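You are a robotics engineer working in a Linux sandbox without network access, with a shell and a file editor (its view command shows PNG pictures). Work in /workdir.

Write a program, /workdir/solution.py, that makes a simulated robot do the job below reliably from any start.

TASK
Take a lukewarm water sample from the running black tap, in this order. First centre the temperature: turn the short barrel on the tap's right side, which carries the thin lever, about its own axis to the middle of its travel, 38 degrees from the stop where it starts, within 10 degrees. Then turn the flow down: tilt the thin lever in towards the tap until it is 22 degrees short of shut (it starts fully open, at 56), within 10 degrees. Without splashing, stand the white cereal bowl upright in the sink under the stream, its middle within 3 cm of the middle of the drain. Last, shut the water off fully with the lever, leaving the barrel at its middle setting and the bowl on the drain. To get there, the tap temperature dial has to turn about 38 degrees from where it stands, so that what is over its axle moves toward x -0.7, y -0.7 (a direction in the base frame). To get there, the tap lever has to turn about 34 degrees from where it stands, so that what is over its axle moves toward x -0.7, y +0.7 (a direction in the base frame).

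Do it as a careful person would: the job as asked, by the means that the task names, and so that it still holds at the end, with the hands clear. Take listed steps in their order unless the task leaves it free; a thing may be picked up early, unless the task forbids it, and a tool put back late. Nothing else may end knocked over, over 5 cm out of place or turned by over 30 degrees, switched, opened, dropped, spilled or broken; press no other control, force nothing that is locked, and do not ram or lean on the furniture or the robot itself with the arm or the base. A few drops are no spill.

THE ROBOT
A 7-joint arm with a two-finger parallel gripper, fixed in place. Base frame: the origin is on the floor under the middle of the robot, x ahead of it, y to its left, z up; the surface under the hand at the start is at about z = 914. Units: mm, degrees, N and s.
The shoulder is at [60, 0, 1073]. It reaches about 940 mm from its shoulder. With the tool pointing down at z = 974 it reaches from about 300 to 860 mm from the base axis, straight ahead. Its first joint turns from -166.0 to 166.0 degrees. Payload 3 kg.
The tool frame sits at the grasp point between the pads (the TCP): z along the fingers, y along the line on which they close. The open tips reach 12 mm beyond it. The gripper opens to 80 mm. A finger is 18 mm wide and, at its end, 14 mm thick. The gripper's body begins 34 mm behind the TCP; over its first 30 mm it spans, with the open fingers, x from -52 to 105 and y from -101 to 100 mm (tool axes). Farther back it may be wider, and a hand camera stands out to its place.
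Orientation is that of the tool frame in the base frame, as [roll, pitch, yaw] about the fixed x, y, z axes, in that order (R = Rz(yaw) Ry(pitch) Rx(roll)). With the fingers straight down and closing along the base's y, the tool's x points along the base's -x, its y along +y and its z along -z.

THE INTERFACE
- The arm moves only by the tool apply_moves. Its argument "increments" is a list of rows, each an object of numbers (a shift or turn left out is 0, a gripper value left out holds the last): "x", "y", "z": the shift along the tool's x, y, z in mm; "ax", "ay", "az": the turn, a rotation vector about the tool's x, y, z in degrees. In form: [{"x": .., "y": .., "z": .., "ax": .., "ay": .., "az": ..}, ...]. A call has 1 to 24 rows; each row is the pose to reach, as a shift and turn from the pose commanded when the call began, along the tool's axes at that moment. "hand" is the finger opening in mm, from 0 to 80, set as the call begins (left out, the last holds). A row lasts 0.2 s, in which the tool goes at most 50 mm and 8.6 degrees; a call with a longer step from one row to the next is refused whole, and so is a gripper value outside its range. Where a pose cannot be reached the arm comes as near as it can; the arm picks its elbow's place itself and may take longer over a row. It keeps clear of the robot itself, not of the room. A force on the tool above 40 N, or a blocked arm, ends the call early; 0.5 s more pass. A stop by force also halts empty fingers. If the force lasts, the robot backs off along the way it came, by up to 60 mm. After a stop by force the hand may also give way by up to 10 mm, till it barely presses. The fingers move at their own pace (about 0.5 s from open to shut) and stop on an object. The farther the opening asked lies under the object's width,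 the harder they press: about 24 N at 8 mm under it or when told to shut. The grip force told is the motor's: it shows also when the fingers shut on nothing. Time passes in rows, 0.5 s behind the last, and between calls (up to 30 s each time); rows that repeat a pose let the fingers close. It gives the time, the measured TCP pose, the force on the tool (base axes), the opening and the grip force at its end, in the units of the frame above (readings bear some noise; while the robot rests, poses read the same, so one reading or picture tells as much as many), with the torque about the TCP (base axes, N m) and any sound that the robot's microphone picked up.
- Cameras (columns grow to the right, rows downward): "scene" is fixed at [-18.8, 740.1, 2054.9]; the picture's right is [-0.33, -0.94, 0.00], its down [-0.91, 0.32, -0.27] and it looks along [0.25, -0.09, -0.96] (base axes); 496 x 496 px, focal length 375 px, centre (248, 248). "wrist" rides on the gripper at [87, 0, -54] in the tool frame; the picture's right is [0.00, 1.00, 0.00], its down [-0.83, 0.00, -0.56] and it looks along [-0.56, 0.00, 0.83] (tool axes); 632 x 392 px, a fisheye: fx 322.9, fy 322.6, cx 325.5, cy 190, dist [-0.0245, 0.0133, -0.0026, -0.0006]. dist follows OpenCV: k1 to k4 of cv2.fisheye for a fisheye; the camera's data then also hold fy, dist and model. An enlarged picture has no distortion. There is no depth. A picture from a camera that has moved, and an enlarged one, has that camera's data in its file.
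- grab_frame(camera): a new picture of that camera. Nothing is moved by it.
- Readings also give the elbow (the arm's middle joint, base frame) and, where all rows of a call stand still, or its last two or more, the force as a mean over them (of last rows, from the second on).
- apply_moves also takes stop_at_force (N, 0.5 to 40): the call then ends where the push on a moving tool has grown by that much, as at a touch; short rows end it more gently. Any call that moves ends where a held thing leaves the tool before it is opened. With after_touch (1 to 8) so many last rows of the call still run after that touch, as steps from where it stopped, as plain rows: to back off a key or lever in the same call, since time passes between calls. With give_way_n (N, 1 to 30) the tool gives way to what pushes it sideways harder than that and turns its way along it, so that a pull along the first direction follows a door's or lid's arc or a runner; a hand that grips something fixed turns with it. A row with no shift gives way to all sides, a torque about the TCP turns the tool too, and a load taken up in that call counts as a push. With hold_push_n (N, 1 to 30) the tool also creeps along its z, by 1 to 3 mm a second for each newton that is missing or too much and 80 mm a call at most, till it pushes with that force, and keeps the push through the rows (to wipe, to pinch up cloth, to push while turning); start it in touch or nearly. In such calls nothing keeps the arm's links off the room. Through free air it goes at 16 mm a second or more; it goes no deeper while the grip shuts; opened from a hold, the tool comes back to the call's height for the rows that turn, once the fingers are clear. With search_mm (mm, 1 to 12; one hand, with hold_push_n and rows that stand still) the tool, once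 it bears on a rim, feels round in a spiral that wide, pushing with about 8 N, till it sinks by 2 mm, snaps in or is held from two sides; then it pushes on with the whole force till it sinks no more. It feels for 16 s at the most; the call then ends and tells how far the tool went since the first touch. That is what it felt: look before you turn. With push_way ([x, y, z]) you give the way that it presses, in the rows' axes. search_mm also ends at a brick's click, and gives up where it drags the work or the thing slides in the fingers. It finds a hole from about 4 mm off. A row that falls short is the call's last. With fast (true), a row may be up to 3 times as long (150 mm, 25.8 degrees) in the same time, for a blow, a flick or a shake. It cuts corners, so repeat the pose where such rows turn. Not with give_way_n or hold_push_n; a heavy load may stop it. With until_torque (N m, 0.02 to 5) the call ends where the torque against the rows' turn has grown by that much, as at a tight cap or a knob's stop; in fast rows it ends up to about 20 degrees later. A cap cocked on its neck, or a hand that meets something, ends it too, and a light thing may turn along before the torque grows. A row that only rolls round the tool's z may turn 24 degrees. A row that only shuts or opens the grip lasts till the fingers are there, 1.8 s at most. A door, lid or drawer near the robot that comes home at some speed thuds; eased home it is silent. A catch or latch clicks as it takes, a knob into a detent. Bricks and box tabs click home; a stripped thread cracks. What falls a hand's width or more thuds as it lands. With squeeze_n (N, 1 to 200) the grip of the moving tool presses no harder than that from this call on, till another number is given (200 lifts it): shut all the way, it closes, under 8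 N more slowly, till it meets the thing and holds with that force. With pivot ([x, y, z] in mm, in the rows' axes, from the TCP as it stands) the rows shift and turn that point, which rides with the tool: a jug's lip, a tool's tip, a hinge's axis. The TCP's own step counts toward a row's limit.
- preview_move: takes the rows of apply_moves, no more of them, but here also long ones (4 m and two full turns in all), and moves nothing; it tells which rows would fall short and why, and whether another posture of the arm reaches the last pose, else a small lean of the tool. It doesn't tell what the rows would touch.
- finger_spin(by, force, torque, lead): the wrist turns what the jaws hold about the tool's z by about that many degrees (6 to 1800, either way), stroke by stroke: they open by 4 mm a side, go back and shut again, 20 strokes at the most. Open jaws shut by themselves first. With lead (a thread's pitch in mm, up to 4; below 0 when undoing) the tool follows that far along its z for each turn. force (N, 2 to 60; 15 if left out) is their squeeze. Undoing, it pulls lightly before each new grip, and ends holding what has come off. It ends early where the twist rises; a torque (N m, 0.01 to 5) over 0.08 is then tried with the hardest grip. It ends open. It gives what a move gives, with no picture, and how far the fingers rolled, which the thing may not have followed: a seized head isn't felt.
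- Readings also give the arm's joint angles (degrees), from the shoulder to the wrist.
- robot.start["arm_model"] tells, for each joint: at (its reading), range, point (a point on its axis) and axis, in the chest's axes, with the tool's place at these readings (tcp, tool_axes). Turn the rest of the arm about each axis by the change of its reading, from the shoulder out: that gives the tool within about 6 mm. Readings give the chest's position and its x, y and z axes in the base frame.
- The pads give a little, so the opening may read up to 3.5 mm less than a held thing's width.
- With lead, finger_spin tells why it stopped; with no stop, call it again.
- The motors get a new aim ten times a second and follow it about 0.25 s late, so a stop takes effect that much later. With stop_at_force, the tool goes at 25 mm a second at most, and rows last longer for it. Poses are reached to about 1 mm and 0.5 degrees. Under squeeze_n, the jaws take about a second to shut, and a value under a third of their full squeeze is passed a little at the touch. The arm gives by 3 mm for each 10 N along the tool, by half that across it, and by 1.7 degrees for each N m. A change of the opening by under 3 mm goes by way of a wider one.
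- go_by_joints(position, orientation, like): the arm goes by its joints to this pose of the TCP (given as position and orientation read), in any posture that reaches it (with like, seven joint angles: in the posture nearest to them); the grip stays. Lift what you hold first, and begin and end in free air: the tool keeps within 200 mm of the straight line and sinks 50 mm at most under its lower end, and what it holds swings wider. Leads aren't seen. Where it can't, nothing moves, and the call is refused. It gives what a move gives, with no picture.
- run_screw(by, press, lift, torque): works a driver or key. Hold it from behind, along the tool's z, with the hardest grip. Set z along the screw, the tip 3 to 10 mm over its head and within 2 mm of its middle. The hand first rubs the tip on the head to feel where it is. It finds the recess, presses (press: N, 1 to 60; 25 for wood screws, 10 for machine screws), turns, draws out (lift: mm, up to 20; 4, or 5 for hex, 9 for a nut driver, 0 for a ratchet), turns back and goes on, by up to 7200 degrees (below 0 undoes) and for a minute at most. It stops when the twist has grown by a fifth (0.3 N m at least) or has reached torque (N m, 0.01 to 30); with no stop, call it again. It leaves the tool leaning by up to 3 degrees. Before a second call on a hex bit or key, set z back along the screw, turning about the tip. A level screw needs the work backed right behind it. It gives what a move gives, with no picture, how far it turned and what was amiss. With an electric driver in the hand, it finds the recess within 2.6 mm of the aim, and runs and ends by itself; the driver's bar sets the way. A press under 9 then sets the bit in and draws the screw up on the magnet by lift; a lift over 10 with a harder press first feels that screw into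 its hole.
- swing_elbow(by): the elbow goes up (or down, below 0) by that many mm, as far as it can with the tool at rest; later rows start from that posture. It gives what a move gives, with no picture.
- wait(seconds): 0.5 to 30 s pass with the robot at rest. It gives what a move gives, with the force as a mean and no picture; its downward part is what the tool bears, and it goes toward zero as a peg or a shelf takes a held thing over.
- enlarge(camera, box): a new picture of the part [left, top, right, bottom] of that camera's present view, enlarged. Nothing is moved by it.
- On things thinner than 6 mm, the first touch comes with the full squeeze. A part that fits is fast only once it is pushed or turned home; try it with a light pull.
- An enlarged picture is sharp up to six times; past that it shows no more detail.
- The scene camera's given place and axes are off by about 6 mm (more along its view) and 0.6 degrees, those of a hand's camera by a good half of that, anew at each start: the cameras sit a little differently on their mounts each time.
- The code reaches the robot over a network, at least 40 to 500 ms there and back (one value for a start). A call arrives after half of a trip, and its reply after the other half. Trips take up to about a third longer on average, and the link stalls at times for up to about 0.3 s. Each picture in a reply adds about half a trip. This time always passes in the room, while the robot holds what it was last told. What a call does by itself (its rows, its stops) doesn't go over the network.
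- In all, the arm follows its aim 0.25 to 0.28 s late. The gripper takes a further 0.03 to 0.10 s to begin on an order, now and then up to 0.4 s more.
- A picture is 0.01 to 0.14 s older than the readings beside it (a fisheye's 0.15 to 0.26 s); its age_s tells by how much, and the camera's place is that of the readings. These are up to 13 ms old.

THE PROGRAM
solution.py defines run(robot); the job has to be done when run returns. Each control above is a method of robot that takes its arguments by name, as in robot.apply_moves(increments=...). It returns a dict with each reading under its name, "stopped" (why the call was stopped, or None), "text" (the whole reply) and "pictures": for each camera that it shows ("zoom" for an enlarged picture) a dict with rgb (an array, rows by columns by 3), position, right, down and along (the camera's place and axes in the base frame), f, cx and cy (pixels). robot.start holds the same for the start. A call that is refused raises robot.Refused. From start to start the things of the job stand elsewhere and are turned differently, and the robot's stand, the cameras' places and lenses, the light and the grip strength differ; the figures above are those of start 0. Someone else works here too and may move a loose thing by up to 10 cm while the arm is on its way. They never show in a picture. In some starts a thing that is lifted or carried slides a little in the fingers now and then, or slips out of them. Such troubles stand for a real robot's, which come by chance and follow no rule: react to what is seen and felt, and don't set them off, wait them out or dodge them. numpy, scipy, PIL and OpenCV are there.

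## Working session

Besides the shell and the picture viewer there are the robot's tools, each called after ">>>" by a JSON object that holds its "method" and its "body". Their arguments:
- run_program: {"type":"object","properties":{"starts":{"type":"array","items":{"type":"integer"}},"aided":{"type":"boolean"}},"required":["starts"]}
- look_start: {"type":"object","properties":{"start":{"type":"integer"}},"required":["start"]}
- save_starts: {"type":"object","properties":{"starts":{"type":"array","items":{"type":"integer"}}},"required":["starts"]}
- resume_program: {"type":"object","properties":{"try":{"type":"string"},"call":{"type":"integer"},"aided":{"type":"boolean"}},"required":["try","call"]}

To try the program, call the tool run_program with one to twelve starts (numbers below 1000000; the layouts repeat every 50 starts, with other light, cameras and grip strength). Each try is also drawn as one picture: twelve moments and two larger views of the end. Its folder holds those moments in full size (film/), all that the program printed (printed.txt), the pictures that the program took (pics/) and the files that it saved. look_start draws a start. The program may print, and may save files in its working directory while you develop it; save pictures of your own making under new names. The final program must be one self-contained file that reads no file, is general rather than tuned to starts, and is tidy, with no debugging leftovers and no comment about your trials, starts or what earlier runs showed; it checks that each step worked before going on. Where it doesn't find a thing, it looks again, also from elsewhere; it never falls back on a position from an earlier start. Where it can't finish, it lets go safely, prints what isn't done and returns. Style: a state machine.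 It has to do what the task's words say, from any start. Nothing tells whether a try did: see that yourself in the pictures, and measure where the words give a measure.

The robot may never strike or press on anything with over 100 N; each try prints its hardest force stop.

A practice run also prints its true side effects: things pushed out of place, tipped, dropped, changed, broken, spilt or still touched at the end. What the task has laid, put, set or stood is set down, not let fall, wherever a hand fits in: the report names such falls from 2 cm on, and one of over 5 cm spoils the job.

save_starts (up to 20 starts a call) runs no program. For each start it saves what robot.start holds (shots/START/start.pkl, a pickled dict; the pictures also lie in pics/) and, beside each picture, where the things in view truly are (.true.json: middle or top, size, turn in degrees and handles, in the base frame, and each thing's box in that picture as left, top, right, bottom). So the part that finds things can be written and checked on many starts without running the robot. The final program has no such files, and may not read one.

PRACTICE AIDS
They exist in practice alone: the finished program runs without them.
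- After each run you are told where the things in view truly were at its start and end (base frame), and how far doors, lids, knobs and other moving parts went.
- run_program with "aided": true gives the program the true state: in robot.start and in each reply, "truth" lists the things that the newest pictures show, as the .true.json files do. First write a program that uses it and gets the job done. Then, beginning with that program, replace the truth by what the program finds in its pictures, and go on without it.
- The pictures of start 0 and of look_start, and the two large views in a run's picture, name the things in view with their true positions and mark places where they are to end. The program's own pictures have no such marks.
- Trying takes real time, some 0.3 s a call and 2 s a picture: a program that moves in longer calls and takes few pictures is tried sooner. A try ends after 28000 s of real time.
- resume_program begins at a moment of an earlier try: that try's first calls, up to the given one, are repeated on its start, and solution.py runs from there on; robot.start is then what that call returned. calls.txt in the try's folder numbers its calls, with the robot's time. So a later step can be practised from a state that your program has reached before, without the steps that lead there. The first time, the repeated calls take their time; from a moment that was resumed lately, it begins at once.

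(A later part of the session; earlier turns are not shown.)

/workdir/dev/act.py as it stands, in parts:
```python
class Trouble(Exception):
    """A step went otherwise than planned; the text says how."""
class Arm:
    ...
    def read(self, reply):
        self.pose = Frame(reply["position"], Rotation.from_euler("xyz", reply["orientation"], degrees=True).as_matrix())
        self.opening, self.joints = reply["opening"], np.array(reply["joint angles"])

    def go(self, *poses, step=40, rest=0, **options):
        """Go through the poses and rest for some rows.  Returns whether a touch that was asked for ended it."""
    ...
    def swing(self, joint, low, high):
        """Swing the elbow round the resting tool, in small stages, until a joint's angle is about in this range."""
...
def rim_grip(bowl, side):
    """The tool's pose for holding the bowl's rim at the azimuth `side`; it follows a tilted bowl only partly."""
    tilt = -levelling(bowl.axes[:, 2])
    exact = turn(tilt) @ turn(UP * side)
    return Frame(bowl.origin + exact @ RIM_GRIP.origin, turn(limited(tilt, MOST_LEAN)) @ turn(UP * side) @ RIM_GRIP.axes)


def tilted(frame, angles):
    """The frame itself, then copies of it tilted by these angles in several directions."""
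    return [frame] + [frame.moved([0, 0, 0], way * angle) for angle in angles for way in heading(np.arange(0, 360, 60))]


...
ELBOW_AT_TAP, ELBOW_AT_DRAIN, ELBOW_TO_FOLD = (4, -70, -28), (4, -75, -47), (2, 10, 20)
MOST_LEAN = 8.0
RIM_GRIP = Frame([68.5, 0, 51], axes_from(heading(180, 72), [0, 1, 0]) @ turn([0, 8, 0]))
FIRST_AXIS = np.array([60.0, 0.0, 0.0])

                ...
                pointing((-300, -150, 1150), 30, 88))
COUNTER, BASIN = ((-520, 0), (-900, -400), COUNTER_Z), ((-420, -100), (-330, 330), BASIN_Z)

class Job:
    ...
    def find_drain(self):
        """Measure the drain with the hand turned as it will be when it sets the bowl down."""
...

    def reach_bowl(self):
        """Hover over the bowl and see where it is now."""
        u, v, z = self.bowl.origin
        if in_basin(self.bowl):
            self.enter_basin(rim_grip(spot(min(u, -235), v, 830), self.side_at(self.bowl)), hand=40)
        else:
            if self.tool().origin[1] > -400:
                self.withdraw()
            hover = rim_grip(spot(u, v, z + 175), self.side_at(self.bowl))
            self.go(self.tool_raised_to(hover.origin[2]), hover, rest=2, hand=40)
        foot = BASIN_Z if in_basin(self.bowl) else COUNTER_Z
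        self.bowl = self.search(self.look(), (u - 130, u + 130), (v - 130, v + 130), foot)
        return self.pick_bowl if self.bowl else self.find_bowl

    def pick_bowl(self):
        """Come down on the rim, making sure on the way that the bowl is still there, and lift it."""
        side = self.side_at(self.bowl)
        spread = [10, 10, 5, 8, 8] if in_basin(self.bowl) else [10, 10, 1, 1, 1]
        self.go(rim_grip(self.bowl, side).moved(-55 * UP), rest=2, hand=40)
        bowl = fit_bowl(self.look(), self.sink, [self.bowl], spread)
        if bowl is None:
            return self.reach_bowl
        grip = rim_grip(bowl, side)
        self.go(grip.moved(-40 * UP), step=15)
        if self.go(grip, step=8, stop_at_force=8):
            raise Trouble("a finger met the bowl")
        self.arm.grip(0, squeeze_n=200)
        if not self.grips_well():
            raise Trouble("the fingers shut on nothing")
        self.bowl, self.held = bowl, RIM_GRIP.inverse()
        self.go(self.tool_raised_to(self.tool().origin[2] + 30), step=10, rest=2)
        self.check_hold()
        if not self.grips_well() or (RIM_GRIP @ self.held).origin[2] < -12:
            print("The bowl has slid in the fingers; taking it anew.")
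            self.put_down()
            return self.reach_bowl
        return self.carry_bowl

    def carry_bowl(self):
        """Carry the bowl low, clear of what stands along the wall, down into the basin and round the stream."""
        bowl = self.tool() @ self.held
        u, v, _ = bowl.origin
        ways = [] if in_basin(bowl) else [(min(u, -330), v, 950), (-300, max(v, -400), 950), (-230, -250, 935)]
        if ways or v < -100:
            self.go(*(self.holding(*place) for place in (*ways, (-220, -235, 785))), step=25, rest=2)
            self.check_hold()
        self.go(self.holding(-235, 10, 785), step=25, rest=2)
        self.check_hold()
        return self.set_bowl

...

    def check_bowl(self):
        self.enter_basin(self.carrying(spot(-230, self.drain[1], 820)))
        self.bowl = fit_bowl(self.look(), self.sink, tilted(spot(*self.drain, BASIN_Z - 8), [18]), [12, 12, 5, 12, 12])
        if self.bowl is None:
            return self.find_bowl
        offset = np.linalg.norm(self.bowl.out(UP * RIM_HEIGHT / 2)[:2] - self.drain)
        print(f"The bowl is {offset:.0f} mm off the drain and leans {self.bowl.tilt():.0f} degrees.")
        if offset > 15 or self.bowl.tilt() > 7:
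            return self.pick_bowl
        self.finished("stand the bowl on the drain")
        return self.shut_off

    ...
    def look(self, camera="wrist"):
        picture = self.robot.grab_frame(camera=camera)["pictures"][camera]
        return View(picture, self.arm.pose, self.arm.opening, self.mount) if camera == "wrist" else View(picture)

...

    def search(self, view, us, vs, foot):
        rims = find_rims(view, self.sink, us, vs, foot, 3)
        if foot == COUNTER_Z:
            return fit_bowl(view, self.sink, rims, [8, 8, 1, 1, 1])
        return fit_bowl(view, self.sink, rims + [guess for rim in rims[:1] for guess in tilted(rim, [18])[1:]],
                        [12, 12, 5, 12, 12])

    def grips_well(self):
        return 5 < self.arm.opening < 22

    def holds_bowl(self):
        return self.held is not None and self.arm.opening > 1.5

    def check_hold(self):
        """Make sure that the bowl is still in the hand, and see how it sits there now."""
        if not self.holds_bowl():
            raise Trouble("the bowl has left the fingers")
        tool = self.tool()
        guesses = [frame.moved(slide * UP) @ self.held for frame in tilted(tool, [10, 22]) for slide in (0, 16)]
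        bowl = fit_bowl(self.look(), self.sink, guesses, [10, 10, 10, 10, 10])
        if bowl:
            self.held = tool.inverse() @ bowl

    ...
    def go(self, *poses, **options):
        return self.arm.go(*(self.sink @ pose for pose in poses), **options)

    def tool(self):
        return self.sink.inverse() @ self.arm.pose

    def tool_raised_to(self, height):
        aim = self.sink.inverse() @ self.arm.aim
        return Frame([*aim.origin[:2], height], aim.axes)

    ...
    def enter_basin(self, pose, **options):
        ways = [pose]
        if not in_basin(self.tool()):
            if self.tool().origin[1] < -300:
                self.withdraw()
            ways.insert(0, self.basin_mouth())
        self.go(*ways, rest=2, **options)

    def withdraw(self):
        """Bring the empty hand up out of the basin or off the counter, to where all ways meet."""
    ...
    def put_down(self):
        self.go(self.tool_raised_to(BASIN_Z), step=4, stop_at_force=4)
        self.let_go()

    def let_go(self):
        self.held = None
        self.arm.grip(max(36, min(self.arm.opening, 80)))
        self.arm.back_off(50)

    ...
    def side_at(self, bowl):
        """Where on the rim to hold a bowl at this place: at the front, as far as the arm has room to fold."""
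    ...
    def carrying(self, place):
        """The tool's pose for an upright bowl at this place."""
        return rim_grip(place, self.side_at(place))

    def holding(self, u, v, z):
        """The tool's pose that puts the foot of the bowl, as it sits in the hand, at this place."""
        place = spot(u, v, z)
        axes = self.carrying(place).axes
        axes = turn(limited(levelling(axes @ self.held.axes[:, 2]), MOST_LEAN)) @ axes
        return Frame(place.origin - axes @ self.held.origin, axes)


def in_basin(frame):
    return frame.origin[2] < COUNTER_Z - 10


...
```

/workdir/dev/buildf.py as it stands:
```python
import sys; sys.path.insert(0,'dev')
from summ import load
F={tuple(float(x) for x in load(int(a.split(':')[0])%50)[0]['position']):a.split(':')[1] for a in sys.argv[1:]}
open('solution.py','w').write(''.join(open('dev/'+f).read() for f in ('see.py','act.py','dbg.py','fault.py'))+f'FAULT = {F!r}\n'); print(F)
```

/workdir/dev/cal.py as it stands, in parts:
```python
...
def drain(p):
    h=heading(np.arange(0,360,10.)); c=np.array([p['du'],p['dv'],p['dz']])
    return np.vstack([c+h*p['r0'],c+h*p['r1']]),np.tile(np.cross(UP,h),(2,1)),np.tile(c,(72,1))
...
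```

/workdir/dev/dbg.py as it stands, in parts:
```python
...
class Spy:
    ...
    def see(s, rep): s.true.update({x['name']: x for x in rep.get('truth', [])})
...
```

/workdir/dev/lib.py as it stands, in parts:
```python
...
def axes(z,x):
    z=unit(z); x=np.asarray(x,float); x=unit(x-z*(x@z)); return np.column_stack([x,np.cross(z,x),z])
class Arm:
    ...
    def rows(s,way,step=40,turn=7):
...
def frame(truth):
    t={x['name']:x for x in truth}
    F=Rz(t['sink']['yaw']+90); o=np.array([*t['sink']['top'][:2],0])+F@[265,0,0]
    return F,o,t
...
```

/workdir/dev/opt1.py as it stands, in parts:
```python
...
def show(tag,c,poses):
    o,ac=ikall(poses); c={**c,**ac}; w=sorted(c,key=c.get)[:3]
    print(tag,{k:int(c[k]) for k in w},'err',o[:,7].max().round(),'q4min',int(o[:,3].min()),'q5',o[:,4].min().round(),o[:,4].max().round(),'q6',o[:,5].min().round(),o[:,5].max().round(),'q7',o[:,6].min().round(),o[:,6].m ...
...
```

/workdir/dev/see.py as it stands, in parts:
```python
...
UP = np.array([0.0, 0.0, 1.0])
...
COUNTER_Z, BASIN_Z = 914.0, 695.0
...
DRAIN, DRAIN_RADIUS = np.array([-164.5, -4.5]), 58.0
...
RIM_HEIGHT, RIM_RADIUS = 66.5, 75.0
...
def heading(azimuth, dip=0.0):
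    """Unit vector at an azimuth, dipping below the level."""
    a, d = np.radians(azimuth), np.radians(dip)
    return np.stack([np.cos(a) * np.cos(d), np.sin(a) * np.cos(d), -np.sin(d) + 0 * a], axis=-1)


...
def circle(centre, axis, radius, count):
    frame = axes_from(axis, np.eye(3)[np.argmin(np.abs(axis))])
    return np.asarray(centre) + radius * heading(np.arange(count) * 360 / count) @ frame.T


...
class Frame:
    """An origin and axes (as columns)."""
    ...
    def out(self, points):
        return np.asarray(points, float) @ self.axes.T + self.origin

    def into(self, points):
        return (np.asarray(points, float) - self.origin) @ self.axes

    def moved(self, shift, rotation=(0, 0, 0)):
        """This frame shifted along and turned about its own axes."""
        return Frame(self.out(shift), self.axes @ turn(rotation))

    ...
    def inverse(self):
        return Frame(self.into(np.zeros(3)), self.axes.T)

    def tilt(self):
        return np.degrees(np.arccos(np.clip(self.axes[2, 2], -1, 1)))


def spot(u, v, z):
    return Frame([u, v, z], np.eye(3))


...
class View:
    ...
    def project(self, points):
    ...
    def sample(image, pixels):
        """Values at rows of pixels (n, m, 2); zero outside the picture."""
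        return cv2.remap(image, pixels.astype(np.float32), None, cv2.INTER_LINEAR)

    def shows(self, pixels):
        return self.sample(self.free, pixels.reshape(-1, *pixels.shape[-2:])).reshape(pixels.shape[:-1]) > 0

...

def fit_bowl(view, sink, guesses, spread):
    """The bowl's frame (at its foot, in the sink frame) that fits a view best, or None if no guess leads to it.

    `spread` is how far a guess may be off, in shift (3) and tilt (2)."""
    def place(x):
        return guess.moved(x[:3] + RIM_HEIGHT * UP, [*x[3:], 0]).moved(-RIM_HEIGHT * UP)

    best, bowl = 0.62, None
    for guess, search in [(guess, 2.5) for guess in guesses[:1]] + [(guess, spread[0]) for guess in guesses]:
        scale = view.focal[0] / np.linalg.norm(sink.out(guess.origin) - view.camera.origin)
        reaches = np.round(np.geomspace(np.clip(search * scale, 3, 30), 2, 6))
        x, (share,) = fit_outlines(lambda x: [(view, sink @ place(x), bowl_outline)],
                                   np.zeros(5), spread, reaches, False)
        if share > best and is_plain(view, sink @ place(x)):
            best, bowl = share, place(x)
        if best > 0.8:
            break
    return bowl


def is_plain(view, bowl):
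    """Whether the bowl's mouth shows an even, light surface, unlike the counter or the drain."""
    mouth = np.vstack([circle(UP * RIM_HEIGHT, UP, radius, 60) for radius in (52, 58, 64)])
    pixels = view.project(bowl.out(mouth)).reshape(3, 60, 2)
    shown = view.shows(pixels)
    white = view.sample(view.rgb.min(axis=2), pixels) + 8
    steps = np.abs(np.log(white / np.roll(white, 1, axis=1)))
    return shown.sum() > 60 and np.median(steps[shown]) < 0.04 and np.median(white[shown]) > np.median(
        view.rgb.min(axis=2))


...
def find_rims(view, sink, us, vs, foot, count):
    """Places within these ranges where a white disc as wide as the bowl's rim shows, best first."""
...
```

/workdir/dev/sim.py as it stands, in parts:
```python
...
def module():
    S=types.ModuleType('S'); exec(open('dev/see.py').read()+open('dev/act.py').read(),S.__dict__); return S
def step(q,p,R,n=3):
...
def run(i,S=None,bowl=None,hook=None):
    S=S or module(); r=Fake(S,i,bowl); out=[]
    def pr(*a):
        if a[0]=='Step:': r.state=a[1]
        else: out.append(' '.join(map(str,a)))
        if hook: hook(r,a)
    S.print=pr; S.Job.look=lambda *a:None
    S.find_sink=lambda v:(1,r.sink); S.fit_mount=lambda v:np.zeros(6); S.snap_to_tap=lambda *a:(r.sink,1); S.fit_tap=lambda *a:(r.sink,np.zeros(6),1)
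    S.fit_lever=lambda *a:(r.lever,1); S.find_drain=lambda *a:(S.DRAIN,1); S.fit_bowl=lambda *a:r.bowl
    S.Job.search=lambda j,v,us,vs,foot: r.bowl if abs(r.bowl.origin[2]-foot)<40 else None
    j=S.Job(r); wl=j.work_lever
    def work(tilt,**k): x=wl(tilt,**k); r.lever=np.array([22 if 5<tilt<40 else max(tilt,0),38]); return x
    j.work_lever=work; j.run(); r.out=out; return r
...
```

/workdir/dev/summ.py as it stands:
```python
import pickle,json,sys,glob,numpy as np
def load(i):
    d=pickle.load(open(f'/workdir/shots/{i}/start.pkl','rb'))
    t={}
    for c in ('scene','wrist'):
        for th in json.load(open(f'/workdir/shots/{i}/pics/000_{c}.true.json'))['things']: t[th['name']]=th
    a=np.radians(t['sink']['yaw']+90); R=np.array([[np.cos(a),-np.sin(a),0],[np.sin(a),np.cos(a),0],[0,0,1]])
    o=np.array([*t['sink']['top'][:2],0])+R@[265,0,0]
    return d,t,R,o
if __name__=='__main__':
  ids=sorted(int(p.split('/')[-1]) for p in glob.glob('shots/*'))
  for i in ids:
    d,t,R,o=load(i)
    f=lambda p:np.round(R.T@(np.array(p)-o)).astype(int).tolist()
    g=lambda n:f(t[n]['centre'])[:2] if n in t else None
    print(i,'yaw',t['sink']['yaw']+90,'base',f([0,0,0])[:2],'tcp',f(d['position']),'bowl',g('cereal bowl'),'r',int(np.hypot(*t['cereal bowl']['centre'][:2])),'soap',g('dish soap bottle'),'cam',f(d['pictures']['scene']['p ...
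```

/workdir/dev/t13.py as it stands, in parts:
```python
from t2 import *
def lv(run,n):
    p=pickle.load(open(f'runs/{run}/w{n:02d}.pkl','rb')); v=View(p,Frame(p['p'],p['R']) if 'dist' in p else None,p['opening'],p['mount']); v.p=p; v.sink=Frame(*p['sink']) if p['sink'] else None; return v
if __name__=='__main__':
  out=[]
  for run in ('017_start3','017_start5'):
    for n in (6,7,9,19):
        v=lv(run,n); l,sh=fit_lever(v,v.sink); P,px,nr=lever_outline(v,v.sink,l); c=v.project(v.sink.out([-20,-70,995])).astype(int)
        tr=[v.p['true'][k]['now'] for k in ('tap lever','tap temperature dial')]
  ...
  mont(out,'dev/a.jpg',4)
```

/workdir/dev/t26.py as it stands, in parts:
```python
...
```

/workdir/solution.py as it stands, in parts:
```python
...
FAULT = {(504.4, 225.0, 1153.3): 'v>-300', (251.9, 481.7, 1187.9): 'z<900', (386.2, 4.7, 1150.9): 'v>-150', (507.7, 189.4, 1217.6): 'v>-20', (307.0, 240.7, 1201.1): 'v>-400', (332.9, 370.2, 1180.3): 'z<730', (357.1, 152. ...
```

View /workdir/dev/a.jpg

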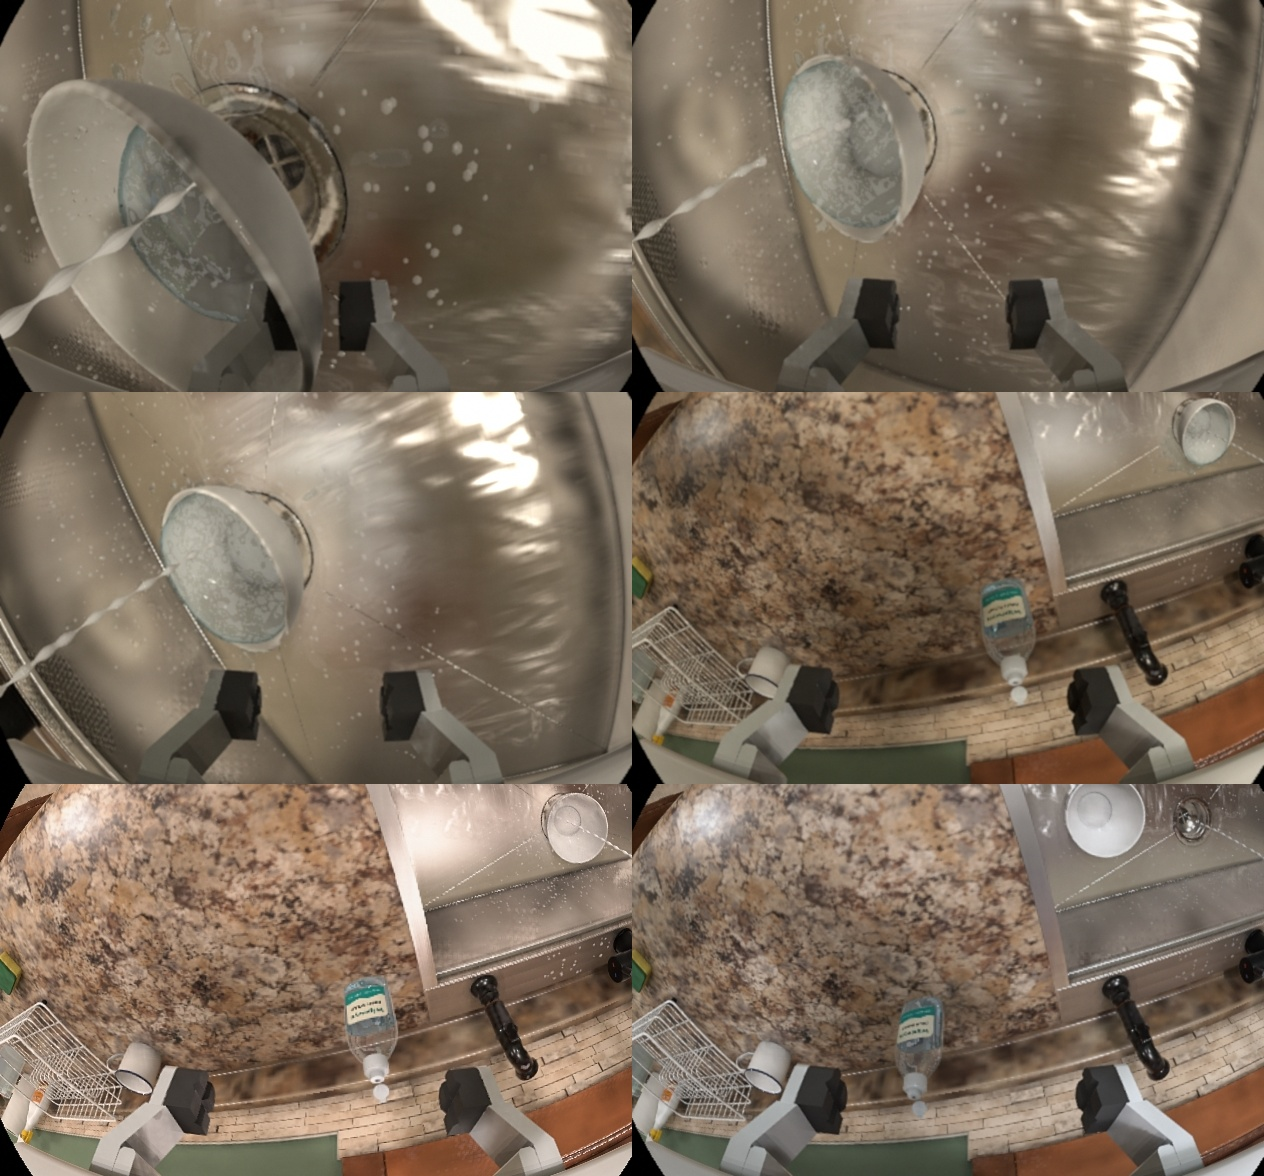

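```bash
cd /workdir; cat dev/t2.py | head -12; cat > dev/t30.py <<'EOF'
import re,glob,sys,numpy as np
from collections import defaultdict
num=lambda s:[float(x) for x in re.findall(r'-?\d+\.?\d*',s)]
D=defaultdict(list)
for f in sorted(sum((glob.glob(f'runs/{p}*/log.txt') for p in sys.argv[1:]),[])):
    st=''
    for l in open(f).read().replace('array(','').split('\n'):
        if l.startswith('Step'): st=l[6:].strip()
        if 'TRUE' in l: tr=num(l.split('TRUE')[1]); cam=l.split()[2]
        if 'fit_bowl' in l:
            sh=max(num(l.split('[')[-1]) or [0])
            if 'None' in l: D[st,cam,'none'].append(sh)
            else: a=num(l); D[st,cam,'ok' if np.hypot(a[0]-tr[2],a[1]-tr[3])<25 else 'WRONG'].append(sh)
for k in sorted(D): print(k,len(D[k]),sorted(D[k])[:14] if k[2]=='ok' else sorted(D[k])[::-1][:14])
EOF
python3 dev/t30.py 019 020 021 023 025
```

```text
import sys,pickle,time,glob; sys.path.insert(0,'dev')
from see import *; from mont import mont
np.set_printoptions(precision=2,suppress=True,linewidth=200)
def ld(run,t,mount=np.zeros(6)):
    p=pickle.load(open(f'runs/{run}/w{t}.pkl','rb')); v=View(p,Frame(p['p'],p['R']) if 'dist' in p else None,p['opening'],mount); v.p=p; return v
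def true(v): return Frame(v.p['o'],v.p['F'])
def err(fr,T): return np.r_[T.into(fr.origin),Rotation.from_matrix(T.axes.T@fr.axes).as_rotvec(degrees=True)[2]]
def draw(v,px,off=None,nrm=None,k=2):
    im=cv2.resize(np.clip(v.p['rgb']*1.4*(.6+.4*v.free[...,None]),0,255).astype(np.uint8),None,fx=k,fy=k,interpolation=cv2.INTER_CUBIC)
    for i,q in enumerate(px):
        cv2.circle(im,tuple(np.round((q+.5)*k-.5).astype(int)),1,(0,255,0) if off is None or abs(off[i])<1 else (255,0,0) if off[i]>0 else (0,128,255),-1)
    return im
('carry_bowl', 'wrist', 'none') 2 [0.47, 0.38]
('carry_bowl', 'wrist', 'ok') 64 [0.72, 0.79, 0.79, 0.8, 0.8, 0.81, 0.81, 0.81, 0.81, 0.82, 0.82, 0.82, 0.83, 0.83]
('check_bowl', 'wrist', 'none') 1 [0.61]
('check_bowl', 'wrist', 'ok') 30 [0.79, 0.81, 0.82, 0.82, 0.82, 0.83, 0.83, 0.83, 0.84, 0.84, 0.86, 0.86, 0.86, 0.86]
('find_bowl', 'scene', 'WRONG') 2 [0.63, 0.62]
('find_bowl', 'scene', 'none') 27 [0.73, 0.73, 0.69, 0.68, 0.67, 0.63, 0.63, 0.61, 0.59, 0.59, 0.59, 0.59, 0.58, 0.54]
('find_bowl', 'scene', 'ok') 49 [0.67, 0.67, 0.68, 0.71, 0.81, 0.81, 0.86, 0.87, 0.88, 0.89, 0.9, 0.92, 0.92, 0.92]
('find_bowl', 'wrist', 'WRONG') 5 [0.71, 0.67, 0.67, 0.66, 0.65]
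('find_bowl', 'wrist', 'none') 33 [0.72, 0.7, 0.7, 0.68, 0.67, 0.66, 0.64, 0.64, 0.63, 0.63, 0.63, 0.62, 0.59, 0.59]
('find_bowl', 'wrist', 'ok') 11 [0.63, 0.7, 0.74, 0.9, 0.91, 0.99, 1.0, 1.0, 1.0, 1.0, 1.0]
('pick_bowl', 'wrist', 'none') 15 [1.0, 1.0, 0.99, 0.98, 0.98, 0.93, 0.92, 0.44, 0.38, 0.35, 0.35, 0.3, 0.28, 0.26]
('pick_bowl', 'wrist', 'ok') 90 [0.66, 0.81, 0.84, 0.85, 0.85, 0.85, 0.85, 0.86, 0.86, 0.87, 0.89, 0.89, 0.89, 0.89]
('reach_bowl', 'wrist', 'none') 9 [0.59, 0.57, 0.56, 0.48, 0.47, 0.41, 0.41, 0.41, 0.32]
('reach_bowl', 'wrist', 'ok') 65 [0.77, 0.82, 0.82, 0.83, 0.84, 0.84, 0.84, 0.84, 0.86, 0.87, 0.87, 0.88, 0.88, 0.89]
('set_bowl', 'wrist', 'ok') 31 [0.77, 0.78, 0.79, 0.79, 0.81, 0.81, 0.81, 0.82, 0.82, 0.83, 0.85, 0.86, 0.86, 0.86]
```

```bash
cd /workdir; cat > dev/t31.py <<'EOF'
from t13 import *
import re
num=lambda s:[float(x) for x in re.findall(r'-?\d+\.?\d*',s)]
def plain(view,bowl):
    mouth = np.vstack([circle(UP * RIM_HEIGHT, UP, radius, 60) for radius in (52, 58, 64)])
    pixels = view.project(bowl.out(mouth)).reshape(3, 60, 2); shown = view.shows(pixels)
    white = view.sample(view.rgb.min(axis=2), pixels) + 8
    steps = np.abs(np.log(white / np.roll(white, 1, axis=1)))
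    return shown.sum(), np.median(steps[shown]), np.median(white[shown])/np.median(view.rgb.min(axis=2))
from collections import defaultdict
D=defaultdict(list)
for f in sorted(sum((glob.glob(f'runs/{p}*/log.txt') for p in sys.argv[1:]),[])):
    st=''
    for l in open(f).read().replace('array(','').split('\n'):
        if l.startswith('Step'): st=l[6:].strip()
        if 'TRUE' in l and 'bowl' in st:
            tr=num(l.split('TRUE')[1]); cam=l.split()[2]; n=int(l.split()[1]); v=lv(f.split('/')[1],n)
            if tr[5]<5:
                r=plain(v,v.sink@spot(tr[2],tr[3],tr[4]-34)); D[st,cam,'basin' if tr[4]<900 else 'counter',bool(v.p['held'])].append((*r,f.split('/')[1],n))
for k in sorted(D):
    A=np.array([x[:3] for x in D[k]]); A=A[A[:,0]>0]
    print(k,len(A),'shown',np.sort(A[:,0])[:3],'steps',np.sort(A[:,1])[-3:].round(3).tolist(),'white',np.sort(A[:,2])[:6])
EOF
cd /workdir; python3 dev/t31.py 019 020 021 023 025 2>&1 | grep -v Warn
```

```text
  return _methods._mean(a, axis=axis, dtype=dtype,
  ret = ret.dtype.type(ret / rcount)
('carry_bowl', 'wrist', 'basin', True) 39 shown [121. 121. 122.] steps [0.031, 0.031, 0.032] white [1.27 1.28 1.29 1.33 1.34 1.37]
('carry_bowl', 'wrist', 'counter', True) 25 shown [122. 122. 122.] steps [0.025, 0.027, 0.027] white [1.25 1.27 1.32 1.33 1.36 1.45]
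('check_bowl', 'wrist', 'basin', False) 30 shown [180. 180. 180.] steps [0.036, 0.037, 0.043] white [1.32 1.35 1.35 1.37 1.38 1.41]
('find_bowl', 'scene', 'basin', False) 16 shown [180. 180. 180.] steps [0.028, 0.034, 0.051] white [1.16 1.21 1.31 1.48 1.49 1.57]
('find_bowl', 'scene', 'counter', False) 40 shown [180. 180. 180.] steps [0.034, 0.034, 0.053] white [1.31 1.5  1.51 1.57 1.6  1.63]
('find_bowl', 'wrist', 'basin', False) 23 shown [74. 74. 74.] steps [0.038, 0.04, 0.041] white [1.41 1.42 1.43 1.43 1.79 1.79]
('find_bowl', 'wrist', 'counter', False) 2 shown [180. 180.] steps [0.011, 0.013] white [1.76 2.15]
('pick_bowl', 'wrist', 'basin', False) 11 shown [148. 148. 148.] steps [0.025, 0.029, 0.034] white [1.18 1.23 1.39 1.43 1.45 1.53]
('pick_bowl', 'wrist', 'basin', True) 5 shown [122. 126. 127.] steps [0.025, 0.027, 0.028] white [1.17 1.26 1.27 1.48 1.62]
('pick_bowl', 'wrist', 'counter', False) 51 shown [ 91. 115. 125.] steps [0.041, 0.042, 0.042] white [1.17 1.18 1.18 1.18 1.2  1.2 ]
('pick_bowl', 'wrist', 'counter', True) 37 shown [122. 122. 123.] steps [0.047, 0.049, 0.049] white [1.24 1.27 1.29 1.36 1.38 1.44]
('reach_bowl', 'wrist', 'basin', False) 18 shown [ 52.  90. 180.] steps [0.026, 0.027, 0.098] white [1.02 1.34 1.35 1.38 1.4  1.48]
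('reach_bowl', 'wrist', 'counter', False) 53 shown [144. 153. 165.] steps [0.023, 0.023, 0.023] white [1.3  1.35 1.38 1.38 1.39 1.4 ]
('set_bowl', 'wrist', 'basin', True) 30 shown [120. 121. 122.] steps [0.038, 0.04, 0.049] white [1.24 1.27 1.34 1.36 1.37 1.38]
```

```bash
cd /workdir; python3 - <<'EOF'
s=open('dev/act.py').read()
def rep(a,b):
    global s
    assert s.count(a)==1,(s.count(a),a); s=s.replace(a,b)
a=s.index('    def reach_bowl'); b=s.index('    def check_bowl')
s=s[:a]+'''    def reach_bowl(self):
        """Hover over the bowl, clear of the stream and the shelf, and see where it is now."""
        u, v, z = self.bowl.origin
        side = self.side_at(self.bowl)
        if in_basin(self.bowl):
            self.enter_basin(rim_grip(spot(min(u, -235), v, 830), side), hand=40)
            self.arm.swing(*ELBOW_AT_DRAIN)
        else:
            if self.tool().origin[1] > -400:
                self.withdraw()
            hover = rim_grip(spot(min(u, -160), v, z + 175), side)
            self.go(self.tool_raised_to(hover.origin[2]), hover, rest=2, hand=40)
        view, foot = self.look(), BASIN_Z if in_basin(self.bowl) else COUNTER_Z
        self.bowl = self.search(view, (u - 130, u + 130), (v - 130, v + 130), foot) or self.refit_bowl(view)
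        return self.pick_bowl if self.bowl else self.find_bowl

    def pick_bowl(self):
        """Come down on the rim, making sure on the way that the bowl is still there, and lift it."""
        side = self.side_at(self.bowl)
        self.go(rim_grip(self.bowl, side).moved(-55 * UP), rest=2, hand=40)
        bowl = self.refit_bowl(self.look())
        if bowl is None:
            return self.reach_bowl
        grip = rim_grip(bowl, side)
        self.go(grip.moved(-40 * UP), step=15)
        if self.go(grip, step=8, stop_at_force=8):
            raise Trouble("a finger met the bowl")
        self.arm.grip(0, squeeze_n=200)
        if not self.grips_well():
            raise Trouble("the fingers shut on nothing")
        self.bowl, self.held = bowl, RIM_GRIP.inverse()
        if self.off_drain() < 35:
            return self.set_bowl  # By now it is heavy with water, so it is righted where it stands.
        self.go(self.tool_raised_to(self.tool().origin[2] + 30), step=10, rest=2)
        self.check_hold()
        if not self.grips_well() or (RIM_GRIP @ self.held).origin[2] < -12:
            print("The bowl has slid in the fingers and is taken anew.")
            self.put_down()
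            return self.reach_bowl
        return self.carry_bowl

    def carry_bowl(self):
        """Carry the bowl low, clear of what stands along the wall, down into the basin and before the stream."""
        bowl = self.tool() @ self.held
        u, v, _ = bowl.origin
        ways = [] if in_basin(bowl) else [(min(u, -330), v, 950), (-300, max(v, -400), 950), (-230, -250, 935)]
        self.go(*(self.holding(*place) for place in (*ways, (-220, -235, 785))), step=25, rest=2)
        self.check_hold()
        self.go(self.holding(-255, -60, 790), self.holding(-255, 15, 790), step=25)
        self.arm.swing(*ELBOW_AT_DRAIN)
        return self.set_bowl

    def set_bowl(self):
        """Lower the foot into the drain before the bowl fills; where it lands on the lip, feel for the hole."""
        for shift in ([0, 0], *5 * heading(np.array([180, 0, 90, 270]))[:, :2], [0, 0]):
            above = self.holding(*self.drain + shift, BASIN_Z + 10)
            self.go(above, step=20)
            touched = self.go(self.tool_raised_to(above.origin[2] - 32), step=4, stop_at_force=6)
            if not touched or (self.tool() @ self.held).origin[2] < BASIN_Z - 2.5:
                break
        self.let_go()
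        return self.check_bowl

'''+s[b:]
rep('''        offset = np.linalg.norm(self.bowl.out(UP * RIM_HEIGHT / 2)[:2] - self.drain)
        print(f"The bowl is {offset:.0f} mm off the drain and leans {self.bowl.tilt():.0f} degrees.")
        if offset > 15 or''','''        print(f"The bowl is {self.off_drain():.0f} mm off the drain and leans {self.bowl.tilt():.0f} degrees.")
        if self.off_drain() > 15 or''')
a=s.index('    def search('); b=s.index('    def grips_well')
s=s[:a]+'''    def search(self, view, us, vs, foot):
        """The bowl, if the view shows it clearly within these ranges with its foot at this height."""
        rims = find_rims(view, self.sink, us, vs, foot, 3)
        if foot == COUNTER_Z:
            return fit_bowl(view, self.sink, rims, ON_COUNTER, 0.76)
        leaning = [guess for rim in rims[:1] for guess in tilted(rim, [18])[1:]]
        return fit_bowl(view, self.sink, rims + leaning, IN_BASIN, 0.76)

    def refit_bowl(self, view):
        """The bowl, if it is still about where it was."""
        return fit_bowl(view, self.sink, [self.bowl], IN_BASIN if in_basin(self.bowl) else ON_COUNTER)

    def off_drain(self):
        return np.linalg.norm(self.bowl.out(UP * RIM_HEIGHT / 2)[:2] - self.drain)

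'''+s[b:]
rep("[18]), [12, 12, 5, 12, 12])\n        if self.bowl is None","[18]), IN_BASIN)\n        if self.bowl is None")
rep("guesses, [10, 10, 10, 10, 10])","guesses, IN_HAND)")
rep("MOST_LEAN = 8.0\n","MOST_LEAN = 8.0\nON_COUNTER, IN_BASIN, IN_HAND = (10, 10, 1, 1, 1), (12, 12, 5, 12, 12), (10, 10, 10, 10, 10)\n")
rep("COUNTER, BASIN = ((-520, 0), (-900, -400), COUNTER_Z)","COUNTER, BASIN = ((-520, -80), (-880, -400), COUNTER_Z)")
open('dev/act.py','w').write(s)
s=open('dev/see.py').read()
rep("def fit_bowl(view, sink, guesses, spread):","def fit_bowl(view, sink, guesses, spread, least=0.55):")
rep("`spread` is how far a guess may be off, in shift (3) and tilt (2).","`spread` is how far a guess may be off, in shift (3) and tilt (2); the `least` share of the outline must show.")
rep("best, bowl = 0.62, None","best, bowl = least, None")
rep("np.median(steps[shown]) < 0.04","np.median(steps[shown]) < 0.065")
open('dev/see.py','w').write(s)
EOF
cat > dev/t32.py <<'EOF'
from t13 import *
import re,types
S=types.ModuleType('S'); exec(open('dev/see.py').read()+open('dev/act.py').read(),S.__dict__)
for run,n in (('025_start31',24),('025_start31',27),('025_start31',30)):
    v=lv(run,n); print(v.sink.into(v.p['true']['cereal bowl']['centre']),v.p['true']['cereal bowl']['tilt'])
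    g=S.tilted(spot(*v.p['drain'],687),[18]) if n==24 else [Frame(*v.p['bowl'])]
    fo=S.fit_outlines; sh=[]
    def f(*a): r=fo(*a); sh.append(round(r[1][0],2)); return r
    S.fit_outlines=f; b=S.fit_bowl(v,v.sink,g,S.IN_BASIN); S.fit_outlines=fo
    print(b and (b.out(34*UP),b.axes[:2,2]*57.3),np.array(sh))
# negatives: empty drain, as check_bowl would see it
for f in sorted(glob.glob('runs/02[01]*/log.txt')):
    t=open(f).read(); n=int(re.search(r'Step: find_drain.*?pic (\d+)',t,re.S).group(1)); v=lv(f.split('/')[1],n)
    fo=S.fit_outlines; sh=[]
    def g(*a): r=fo(*a); sh.append(round(r[1][0],2)); return r
    S.fit_outlines=g; b=S.fit_bowl(v,v.sink,S.tilted(spot(*DRAIN,687),[18]),S.IN_BASIN); S.fit_outlines=fo
    print(max(sh),b and 'FALSE',end='; ')
EOF
python3 dev/t32.py; sed -i 's/S.fit_bowl=lambda \*a:r.bowl/S.fit_bowl=lambda *a:r.bowl/' dev/sim.py; OMP_NUM_THREADS=1 python3 dev/t26.py 0 2 3 5 10 11 20 31 33
```

```text
[-171.56   -7.85  722.23] 15
(array([-162.21,  -10.77,  713.73]), array([3.77, 3.94])) [0.6  0.58 0.54 0.61 0.53 0.4  0.47 0.54]
[-171.56   -7.85  722.23] 15
(array([-168.45,   -9.03,  721.12]), array([12.05,  0.52])) [0.79 0.53]
[-171.56   -7.85  722.23] 15
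(array([-168.85,   -8.94,  721.34]), array([12.11,  0.32])) [0.75 0.52]
0.46 None; 0.46 None; 0.44 None; 0.47 None; 0.42 None; 0.48 None; 0.44 None; 0.46 None; 0.44 None; 0.46 None; 0.47 None; 0.4 None; 0.52 None; 0.47 None; 0.47 None; 0.46 None; 0.53 None; 0.49 None; 0.46 None; 0.52 None; 0.48 None; 0.49 None; 0.39 None; 0.46 None; 0 [-855, -450, 45] [] car:counter(19, -322, -2, 842) set:arm_counter(8, -270, 14, 793) set:stream(6, -244, 10, 769) set:counter(17, -231, 8, 735) q4min 62 sw []
2 [-705, -650, 0] [] car:counter(16, -326, 15, 839) set:stream(5, -233, -4, 757) set:arm_counter(20, -272, 5, 793) set:counter(18, -233, -4, 736) q4min 59 sw [(-35, -47, 13, 3)]
3 [-805, -500, 0] [] car:counter(15, -327, 17, 836) set:arm_counter(13, -273, 11, 792) set:stream(7, -233, 6, 756) set:counter(17, -233, 6, 735) q4min 80 sw [(-33, -47, 17, 5)]
5 [-755, -650, 0] [] car:counter(15, -327, 13, 832) set:arm_counter(11, -271, 4, 792) set:stream(4, -232, -5, 756) set:counter(18, -232, -5, 736) q4min 42 sw [(-25, -46, 23, 9)]
10 [-855, -250, 45] [] car:counter(27, -320, 37, 841) set:stream(5, -240, 25, 768) set:arm_counter(22, -267, 29, 792) set:counter(17, -227, 23, 735) q4min 95 sw []
11 [-755, -650, 0] [] car:counter(14, -328, 13, 831) set:arm_counter(8, -272, 4, 792) set:stream(4, -234, -4, 755) set:counter(16, -234, -4, 734) q4min 42 sw [(-21, -43, 23, 10)]
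20 [-755, -550, 0] [] car:counter(18, -324, -59, 841) set:arm_counter(17, -272, 6, 793) set:stream(5, -233, -1, 756) set:counter(17, -233, -1, 735) q4min 81 sw []
31 [-755, -650, -90] [] car:counter(16, -326, 15, 839) set:arm_counter(6, -272, 6, 793) set:stream(5, -234, 0, 756) set:counter(17, -234, 0, 735) q4min 50 sw [(-33, -47, 15, 4)]
33 [-805, -600, -45] [] car:counter(16, -326, 14, 837) set:arm_counter(6, -273, 7, 791) set:stream(5, -234, 1, 754) set:counter(18, -234, 1, 736) q4min 61 sw [(-34, -47, 14, 5)]
```

```bash
cd /workdir; python3 - <<'EOF'
s=open('dev/act.py').read()
def rep(a,b):
    global s
    assert s.count(a)==1,(s.count(a),a); s=s.replace(a,b)
rep('''        self.go(self.holding(-255, -60, 790), self.holding(-255, 15, 790), step=25)
        self.arm.swing(*ELBOW_AT_DRAIN)
''','''        self.go(self.holding(-250, -70, 795), step=25)
        self.arm.swing(*ELBOW_AT_DRAIN)
        self.go(self.holding(-240, 10, 785), self.holding(*self.drain + [-5, 12], BASIN_Z + 40), step=25)
''')
rep("down into the basin and before the stream.","down into the basin and round the stream.")
rep('''def tilted(frame, angles):
    """The frame itself, then copies of it tilted by these angles in several directions."""
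    return [frame] + [frame.moved([0, 0, 0], way * angle) for angle in angles for way in heading(np.arange(0, 360, 60))]
''','''def tilted(frame, angles, height=0.0):
    """Copies of a frame, tilted by these angles in several directions about a point at this height in it."""
    return [frame.moved(height * UP, way * angle).moved(-height * UP)
            for angle in angles for way in heading(np.arange(0, 360, 60))]
''')
rep("for guess in tilted(rim, [18])[1:]]","for guess in tilted(rim, [15], RIM_HEIGHT)]")
rep("for frame in tilted(tool, [10, 22]) for slide","for frame in (tool, *tilted(tool, [10, 22])) for slide")
a=s.index('    def check_bowl'); b=s.index('        print(f"The bowl is {')
s=s[:a]+'''    def check_bowl(self):
        seated = spot(*self.drain, BASIN_Z - 8)
        for place in (spot(-230, self.drain[1], 820), spot(-245, self.drain[1], 865)):
            self.enter_basin(self.carrying(place))
            self.bowl = fit_bowl(self.look(), self.sink, [seated, *tilted(seated, [15], RIM_HEIGHT)], IN_BASIN, 0.66)
            if self.bowl:
                break
        else:
            return self.find_bowl
'''+s[b:]
open('dev/act.py','w').write(s)
EOF
sed -i 's/S.tilted(spot(\*v.p\[.drain.\],687),\[18\])/[spot(*v.p["drain"],687),*S.tilted(spot(*v.p["drain"],687),[15],66.5)]/; s/S.tilted(spot(\*DRAIN,687),\[18\])/[spot(*DRAIN,687),*S.tilted(spot(*DRAIN,687),[15],66.5)]/' dev/t32.py
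python3 dev/t32.py; echo; OMP_NUM_THREADS=1 python3 dev/t26.py 0 2 3 5 10 11 20 31 33
```

```text
[-171.56   -7.85  722.23] 15
(array([-162.88,   -7.6 ,  720.25]), array([ 2.85, -0.99])) [0.6  0.58 0.59 0.59 0.54 0.54 0.48 0.44]
[-171.56   -7.85  722.23] 15
(array([-168.45,   -9.03,  721.12]), array([12.05,  0.52])) [0.79 0.53]
[-171.56   -7.85  722.23] 15
(array([-168.85,   -8.94,  721.34]), array([12.11,  0.32])) [0.75 0.52]
0.48 None; 0.49 None; 0.41 None; 0.47 None; 0.44 None; 0.44 None; 0.44 None; 0.46 None; 0.44 None; 0.46 None; 0.48 None; 0.48 None; 0.4 None; 0.47 None; 0.47 None; 0.46 None; 0.44 None; 0.44 None; 0.46 None; 0.52 None; 0.48 None; 0.41 None; 0.46 None; 0.46 None; 
0 [-855, -450, 45] [] car:counter(26, -317, -57, 847) car:arm_counter(21, -254, 19, 799) car:stream(15, -254, 19, 799) set:stream(6, -231, 8, 757) set:arm_counter(15, -231, 8, 735) set:counter(17, -231, 8, 735) q4min 62 sw []
2 [-705, -650, 0] [] car:counter(22, -320, -70, 845) car:stream(17, -238, 8, 787) set:stream(5, -233, -4, 757) set:counter(19, -233, -4, 737) q4min 59 sw [(-37, -47, 13, 2)]
3 [-805, -500, 0] [] car:counter(21, -321, -61, 841) car:stream(17, -256, 16, 798) car:arm_counter(26, -274, 16, 811) set:stream(7, -233, 6, 756) set:arm_counter(26, -241, 10, 759) set:counter(18, -233, 6, 736) q4min 80 sw [(-34, -47, 19, 5)]
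5 [-755, -650, 0] [] car:counter(21, -322, -72, 837) car:stream(16, -255, 8, 798) car:arm_counter(23, -272, 9, 811) set:stream(4, -232, -5, 756) set:arm_counter(15, -232, -5, 736) set:counter(18, -232, -5, 736) q4min 42 sw [(-27, -46, 23, 9)]
10 [-855, -250, 45] [] car:stream(12, -251, 34, 799) set:stream(7, -227, 23, 756) set:counter(18, -227, 23, 736) q4min 95 sw []
11 [-755, -650, 0] [] car:counter(20, -323, -72, 837) car:arm_counter(20, -256, 8, 798) car:stream(16, -239, 8, 785) set:stream(4, -234, -4, 755) set:arm_counter(13, -234, -4, 735) set:counter(18, -234, -4, 735) q4min 43 sw [(-24, -43, 23, 10)]
20 [-755, -550, 0] [] car:counter(23, -319, -68, 846) car:stream(17, -256, 10, 799) car:arm_counter(28, -273, 10, 812) set:stream(5, -233, -1, 756) set:counter(17, -233, -1, 735) q4min 81 sw []
31 [-755, -650, -90] [] car:counter(21, -321, -68, 844) car:arm_counter(19, -256, 10, 799) car:stream(16, -256, 10, 799) set:stream(5, -234, 0, 756) set:arm_counter(11, -234, 0, 735) set:counter(17, -234, 0, 735) q4min 50 sw [(-35, -47, 15, 4)]
33 [-805, -600, -45] [] car:counter(21, -321, -66, 842) car:arm_counter(20, -275, 11, 809) car:stream(16, -257, 12, 797) set:stream(5, -234, 1, 754) set:arm_counter(18, -234, 1, 736) set:counter(18, -234, 1, 736) q4min 61 sw [(-35, -47, 15, 5)]
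```

```bash
cd /workdir; cat > dev/fault.py <<'EOF'


# ---- practice-only fault injection ----
_am = Spy.apply_moves
def _faulty(s, **k):
    j = s.job
    kind, what = FAULT[min(FAULT, key=lambda p: np.linalg.norm(np.subtract(p, s.start['position'])))].split('/')
    if getattr(s, 'done', False): return _am(s, **k)
    if kind == 'drain' and s.step == 'find_bowl' or kind == 'drain' and s.step == 'reach_bowl':
        s.done = True; j.drain = j.drain + eval(what); builtins.print('FAULT: drain off', what)
    if kind == 'wait' and s.step == 'set_bowl':
        s.done = True; s.r.wait(seconds=float(what)); builtins.print('FAULT: waited', what)
    if kind == 'shallow' and s.step == 'pick_bowl' and 'stop_at_force' in k:
        s.done = True; builtins.print('FAULT: shallow grip'); rows = k['increments']
        rep = dict(_am(s, **{**k, 'increments': [{**r, 'z': r['z'] * (1 - float(what) / rows[-1]['z'])} for r in rows]})); rep['stopped'] = None
        class Lie(dict): pass
        j.arm.check_orig = j.arm.check
        def once(reply, aim):
            j.arm.check = j.arm.check_orig; j.arm.read(reply); j.arm.aim = j.arm.pose; return False
        j.arm.check = once
        return rep
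    if kind == 'drop' and j.held is not None and 'hand' not in k and s.step in ('pick_bowl', 'carry_bowl', 'set_bowl'):
        for n, r in enumerate(k['increments']):
            u, v, z = (j.sink.inverse() @ j.arm.aim.moved([r[a] for a in 'xyz'], [r['a' + a] for a in 'xyz']) @ j.held).origin
            if eval(what):
                s.done = True
                _am(s, **{**k, 'increments': k['increments'][:n + 1]})
                builtins.print('FAULT: dropping at', round(u), round(v), round(z))
                _am(s, increments=[{'x': 0}] * 4, hand=30)
                rep = dict(_am(s, increments=[{'x': 0}] * 6, hand=0)); rep['stopped'] = 'the held thing left the tool'
                return rep
    return _am(s, **k)
Spy.apply_moves = _faulty
EOF
python3 dev/buildf.py "31:wait/12" "10:drop/z<740" "12:drop/z<900" "9:drain/[11,0]" "16:drain/[0,-13]" "33:shallow/21" "19:shallow/14" "5:drop/z<800"
```

```text
{(510.2, -185.5, 1245.6): 'wait/12', (332.9, 370.2, 1180.3): 'drop/z<740', (251.9, 481.7, 1187.9): 'drop/z<900', (274.1, 487.9, 1166.4): 'drain/[11,0]', (306.6, 463.6, 1158.0): 'drain/[0,-13]', (383.5, 142.1, 1159.4): 'shallow/21', (142.8, 437.0, 1174.4): 'shallow/14', (339.4, 321.6, 1202.6): 'drop/z<800'}
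```

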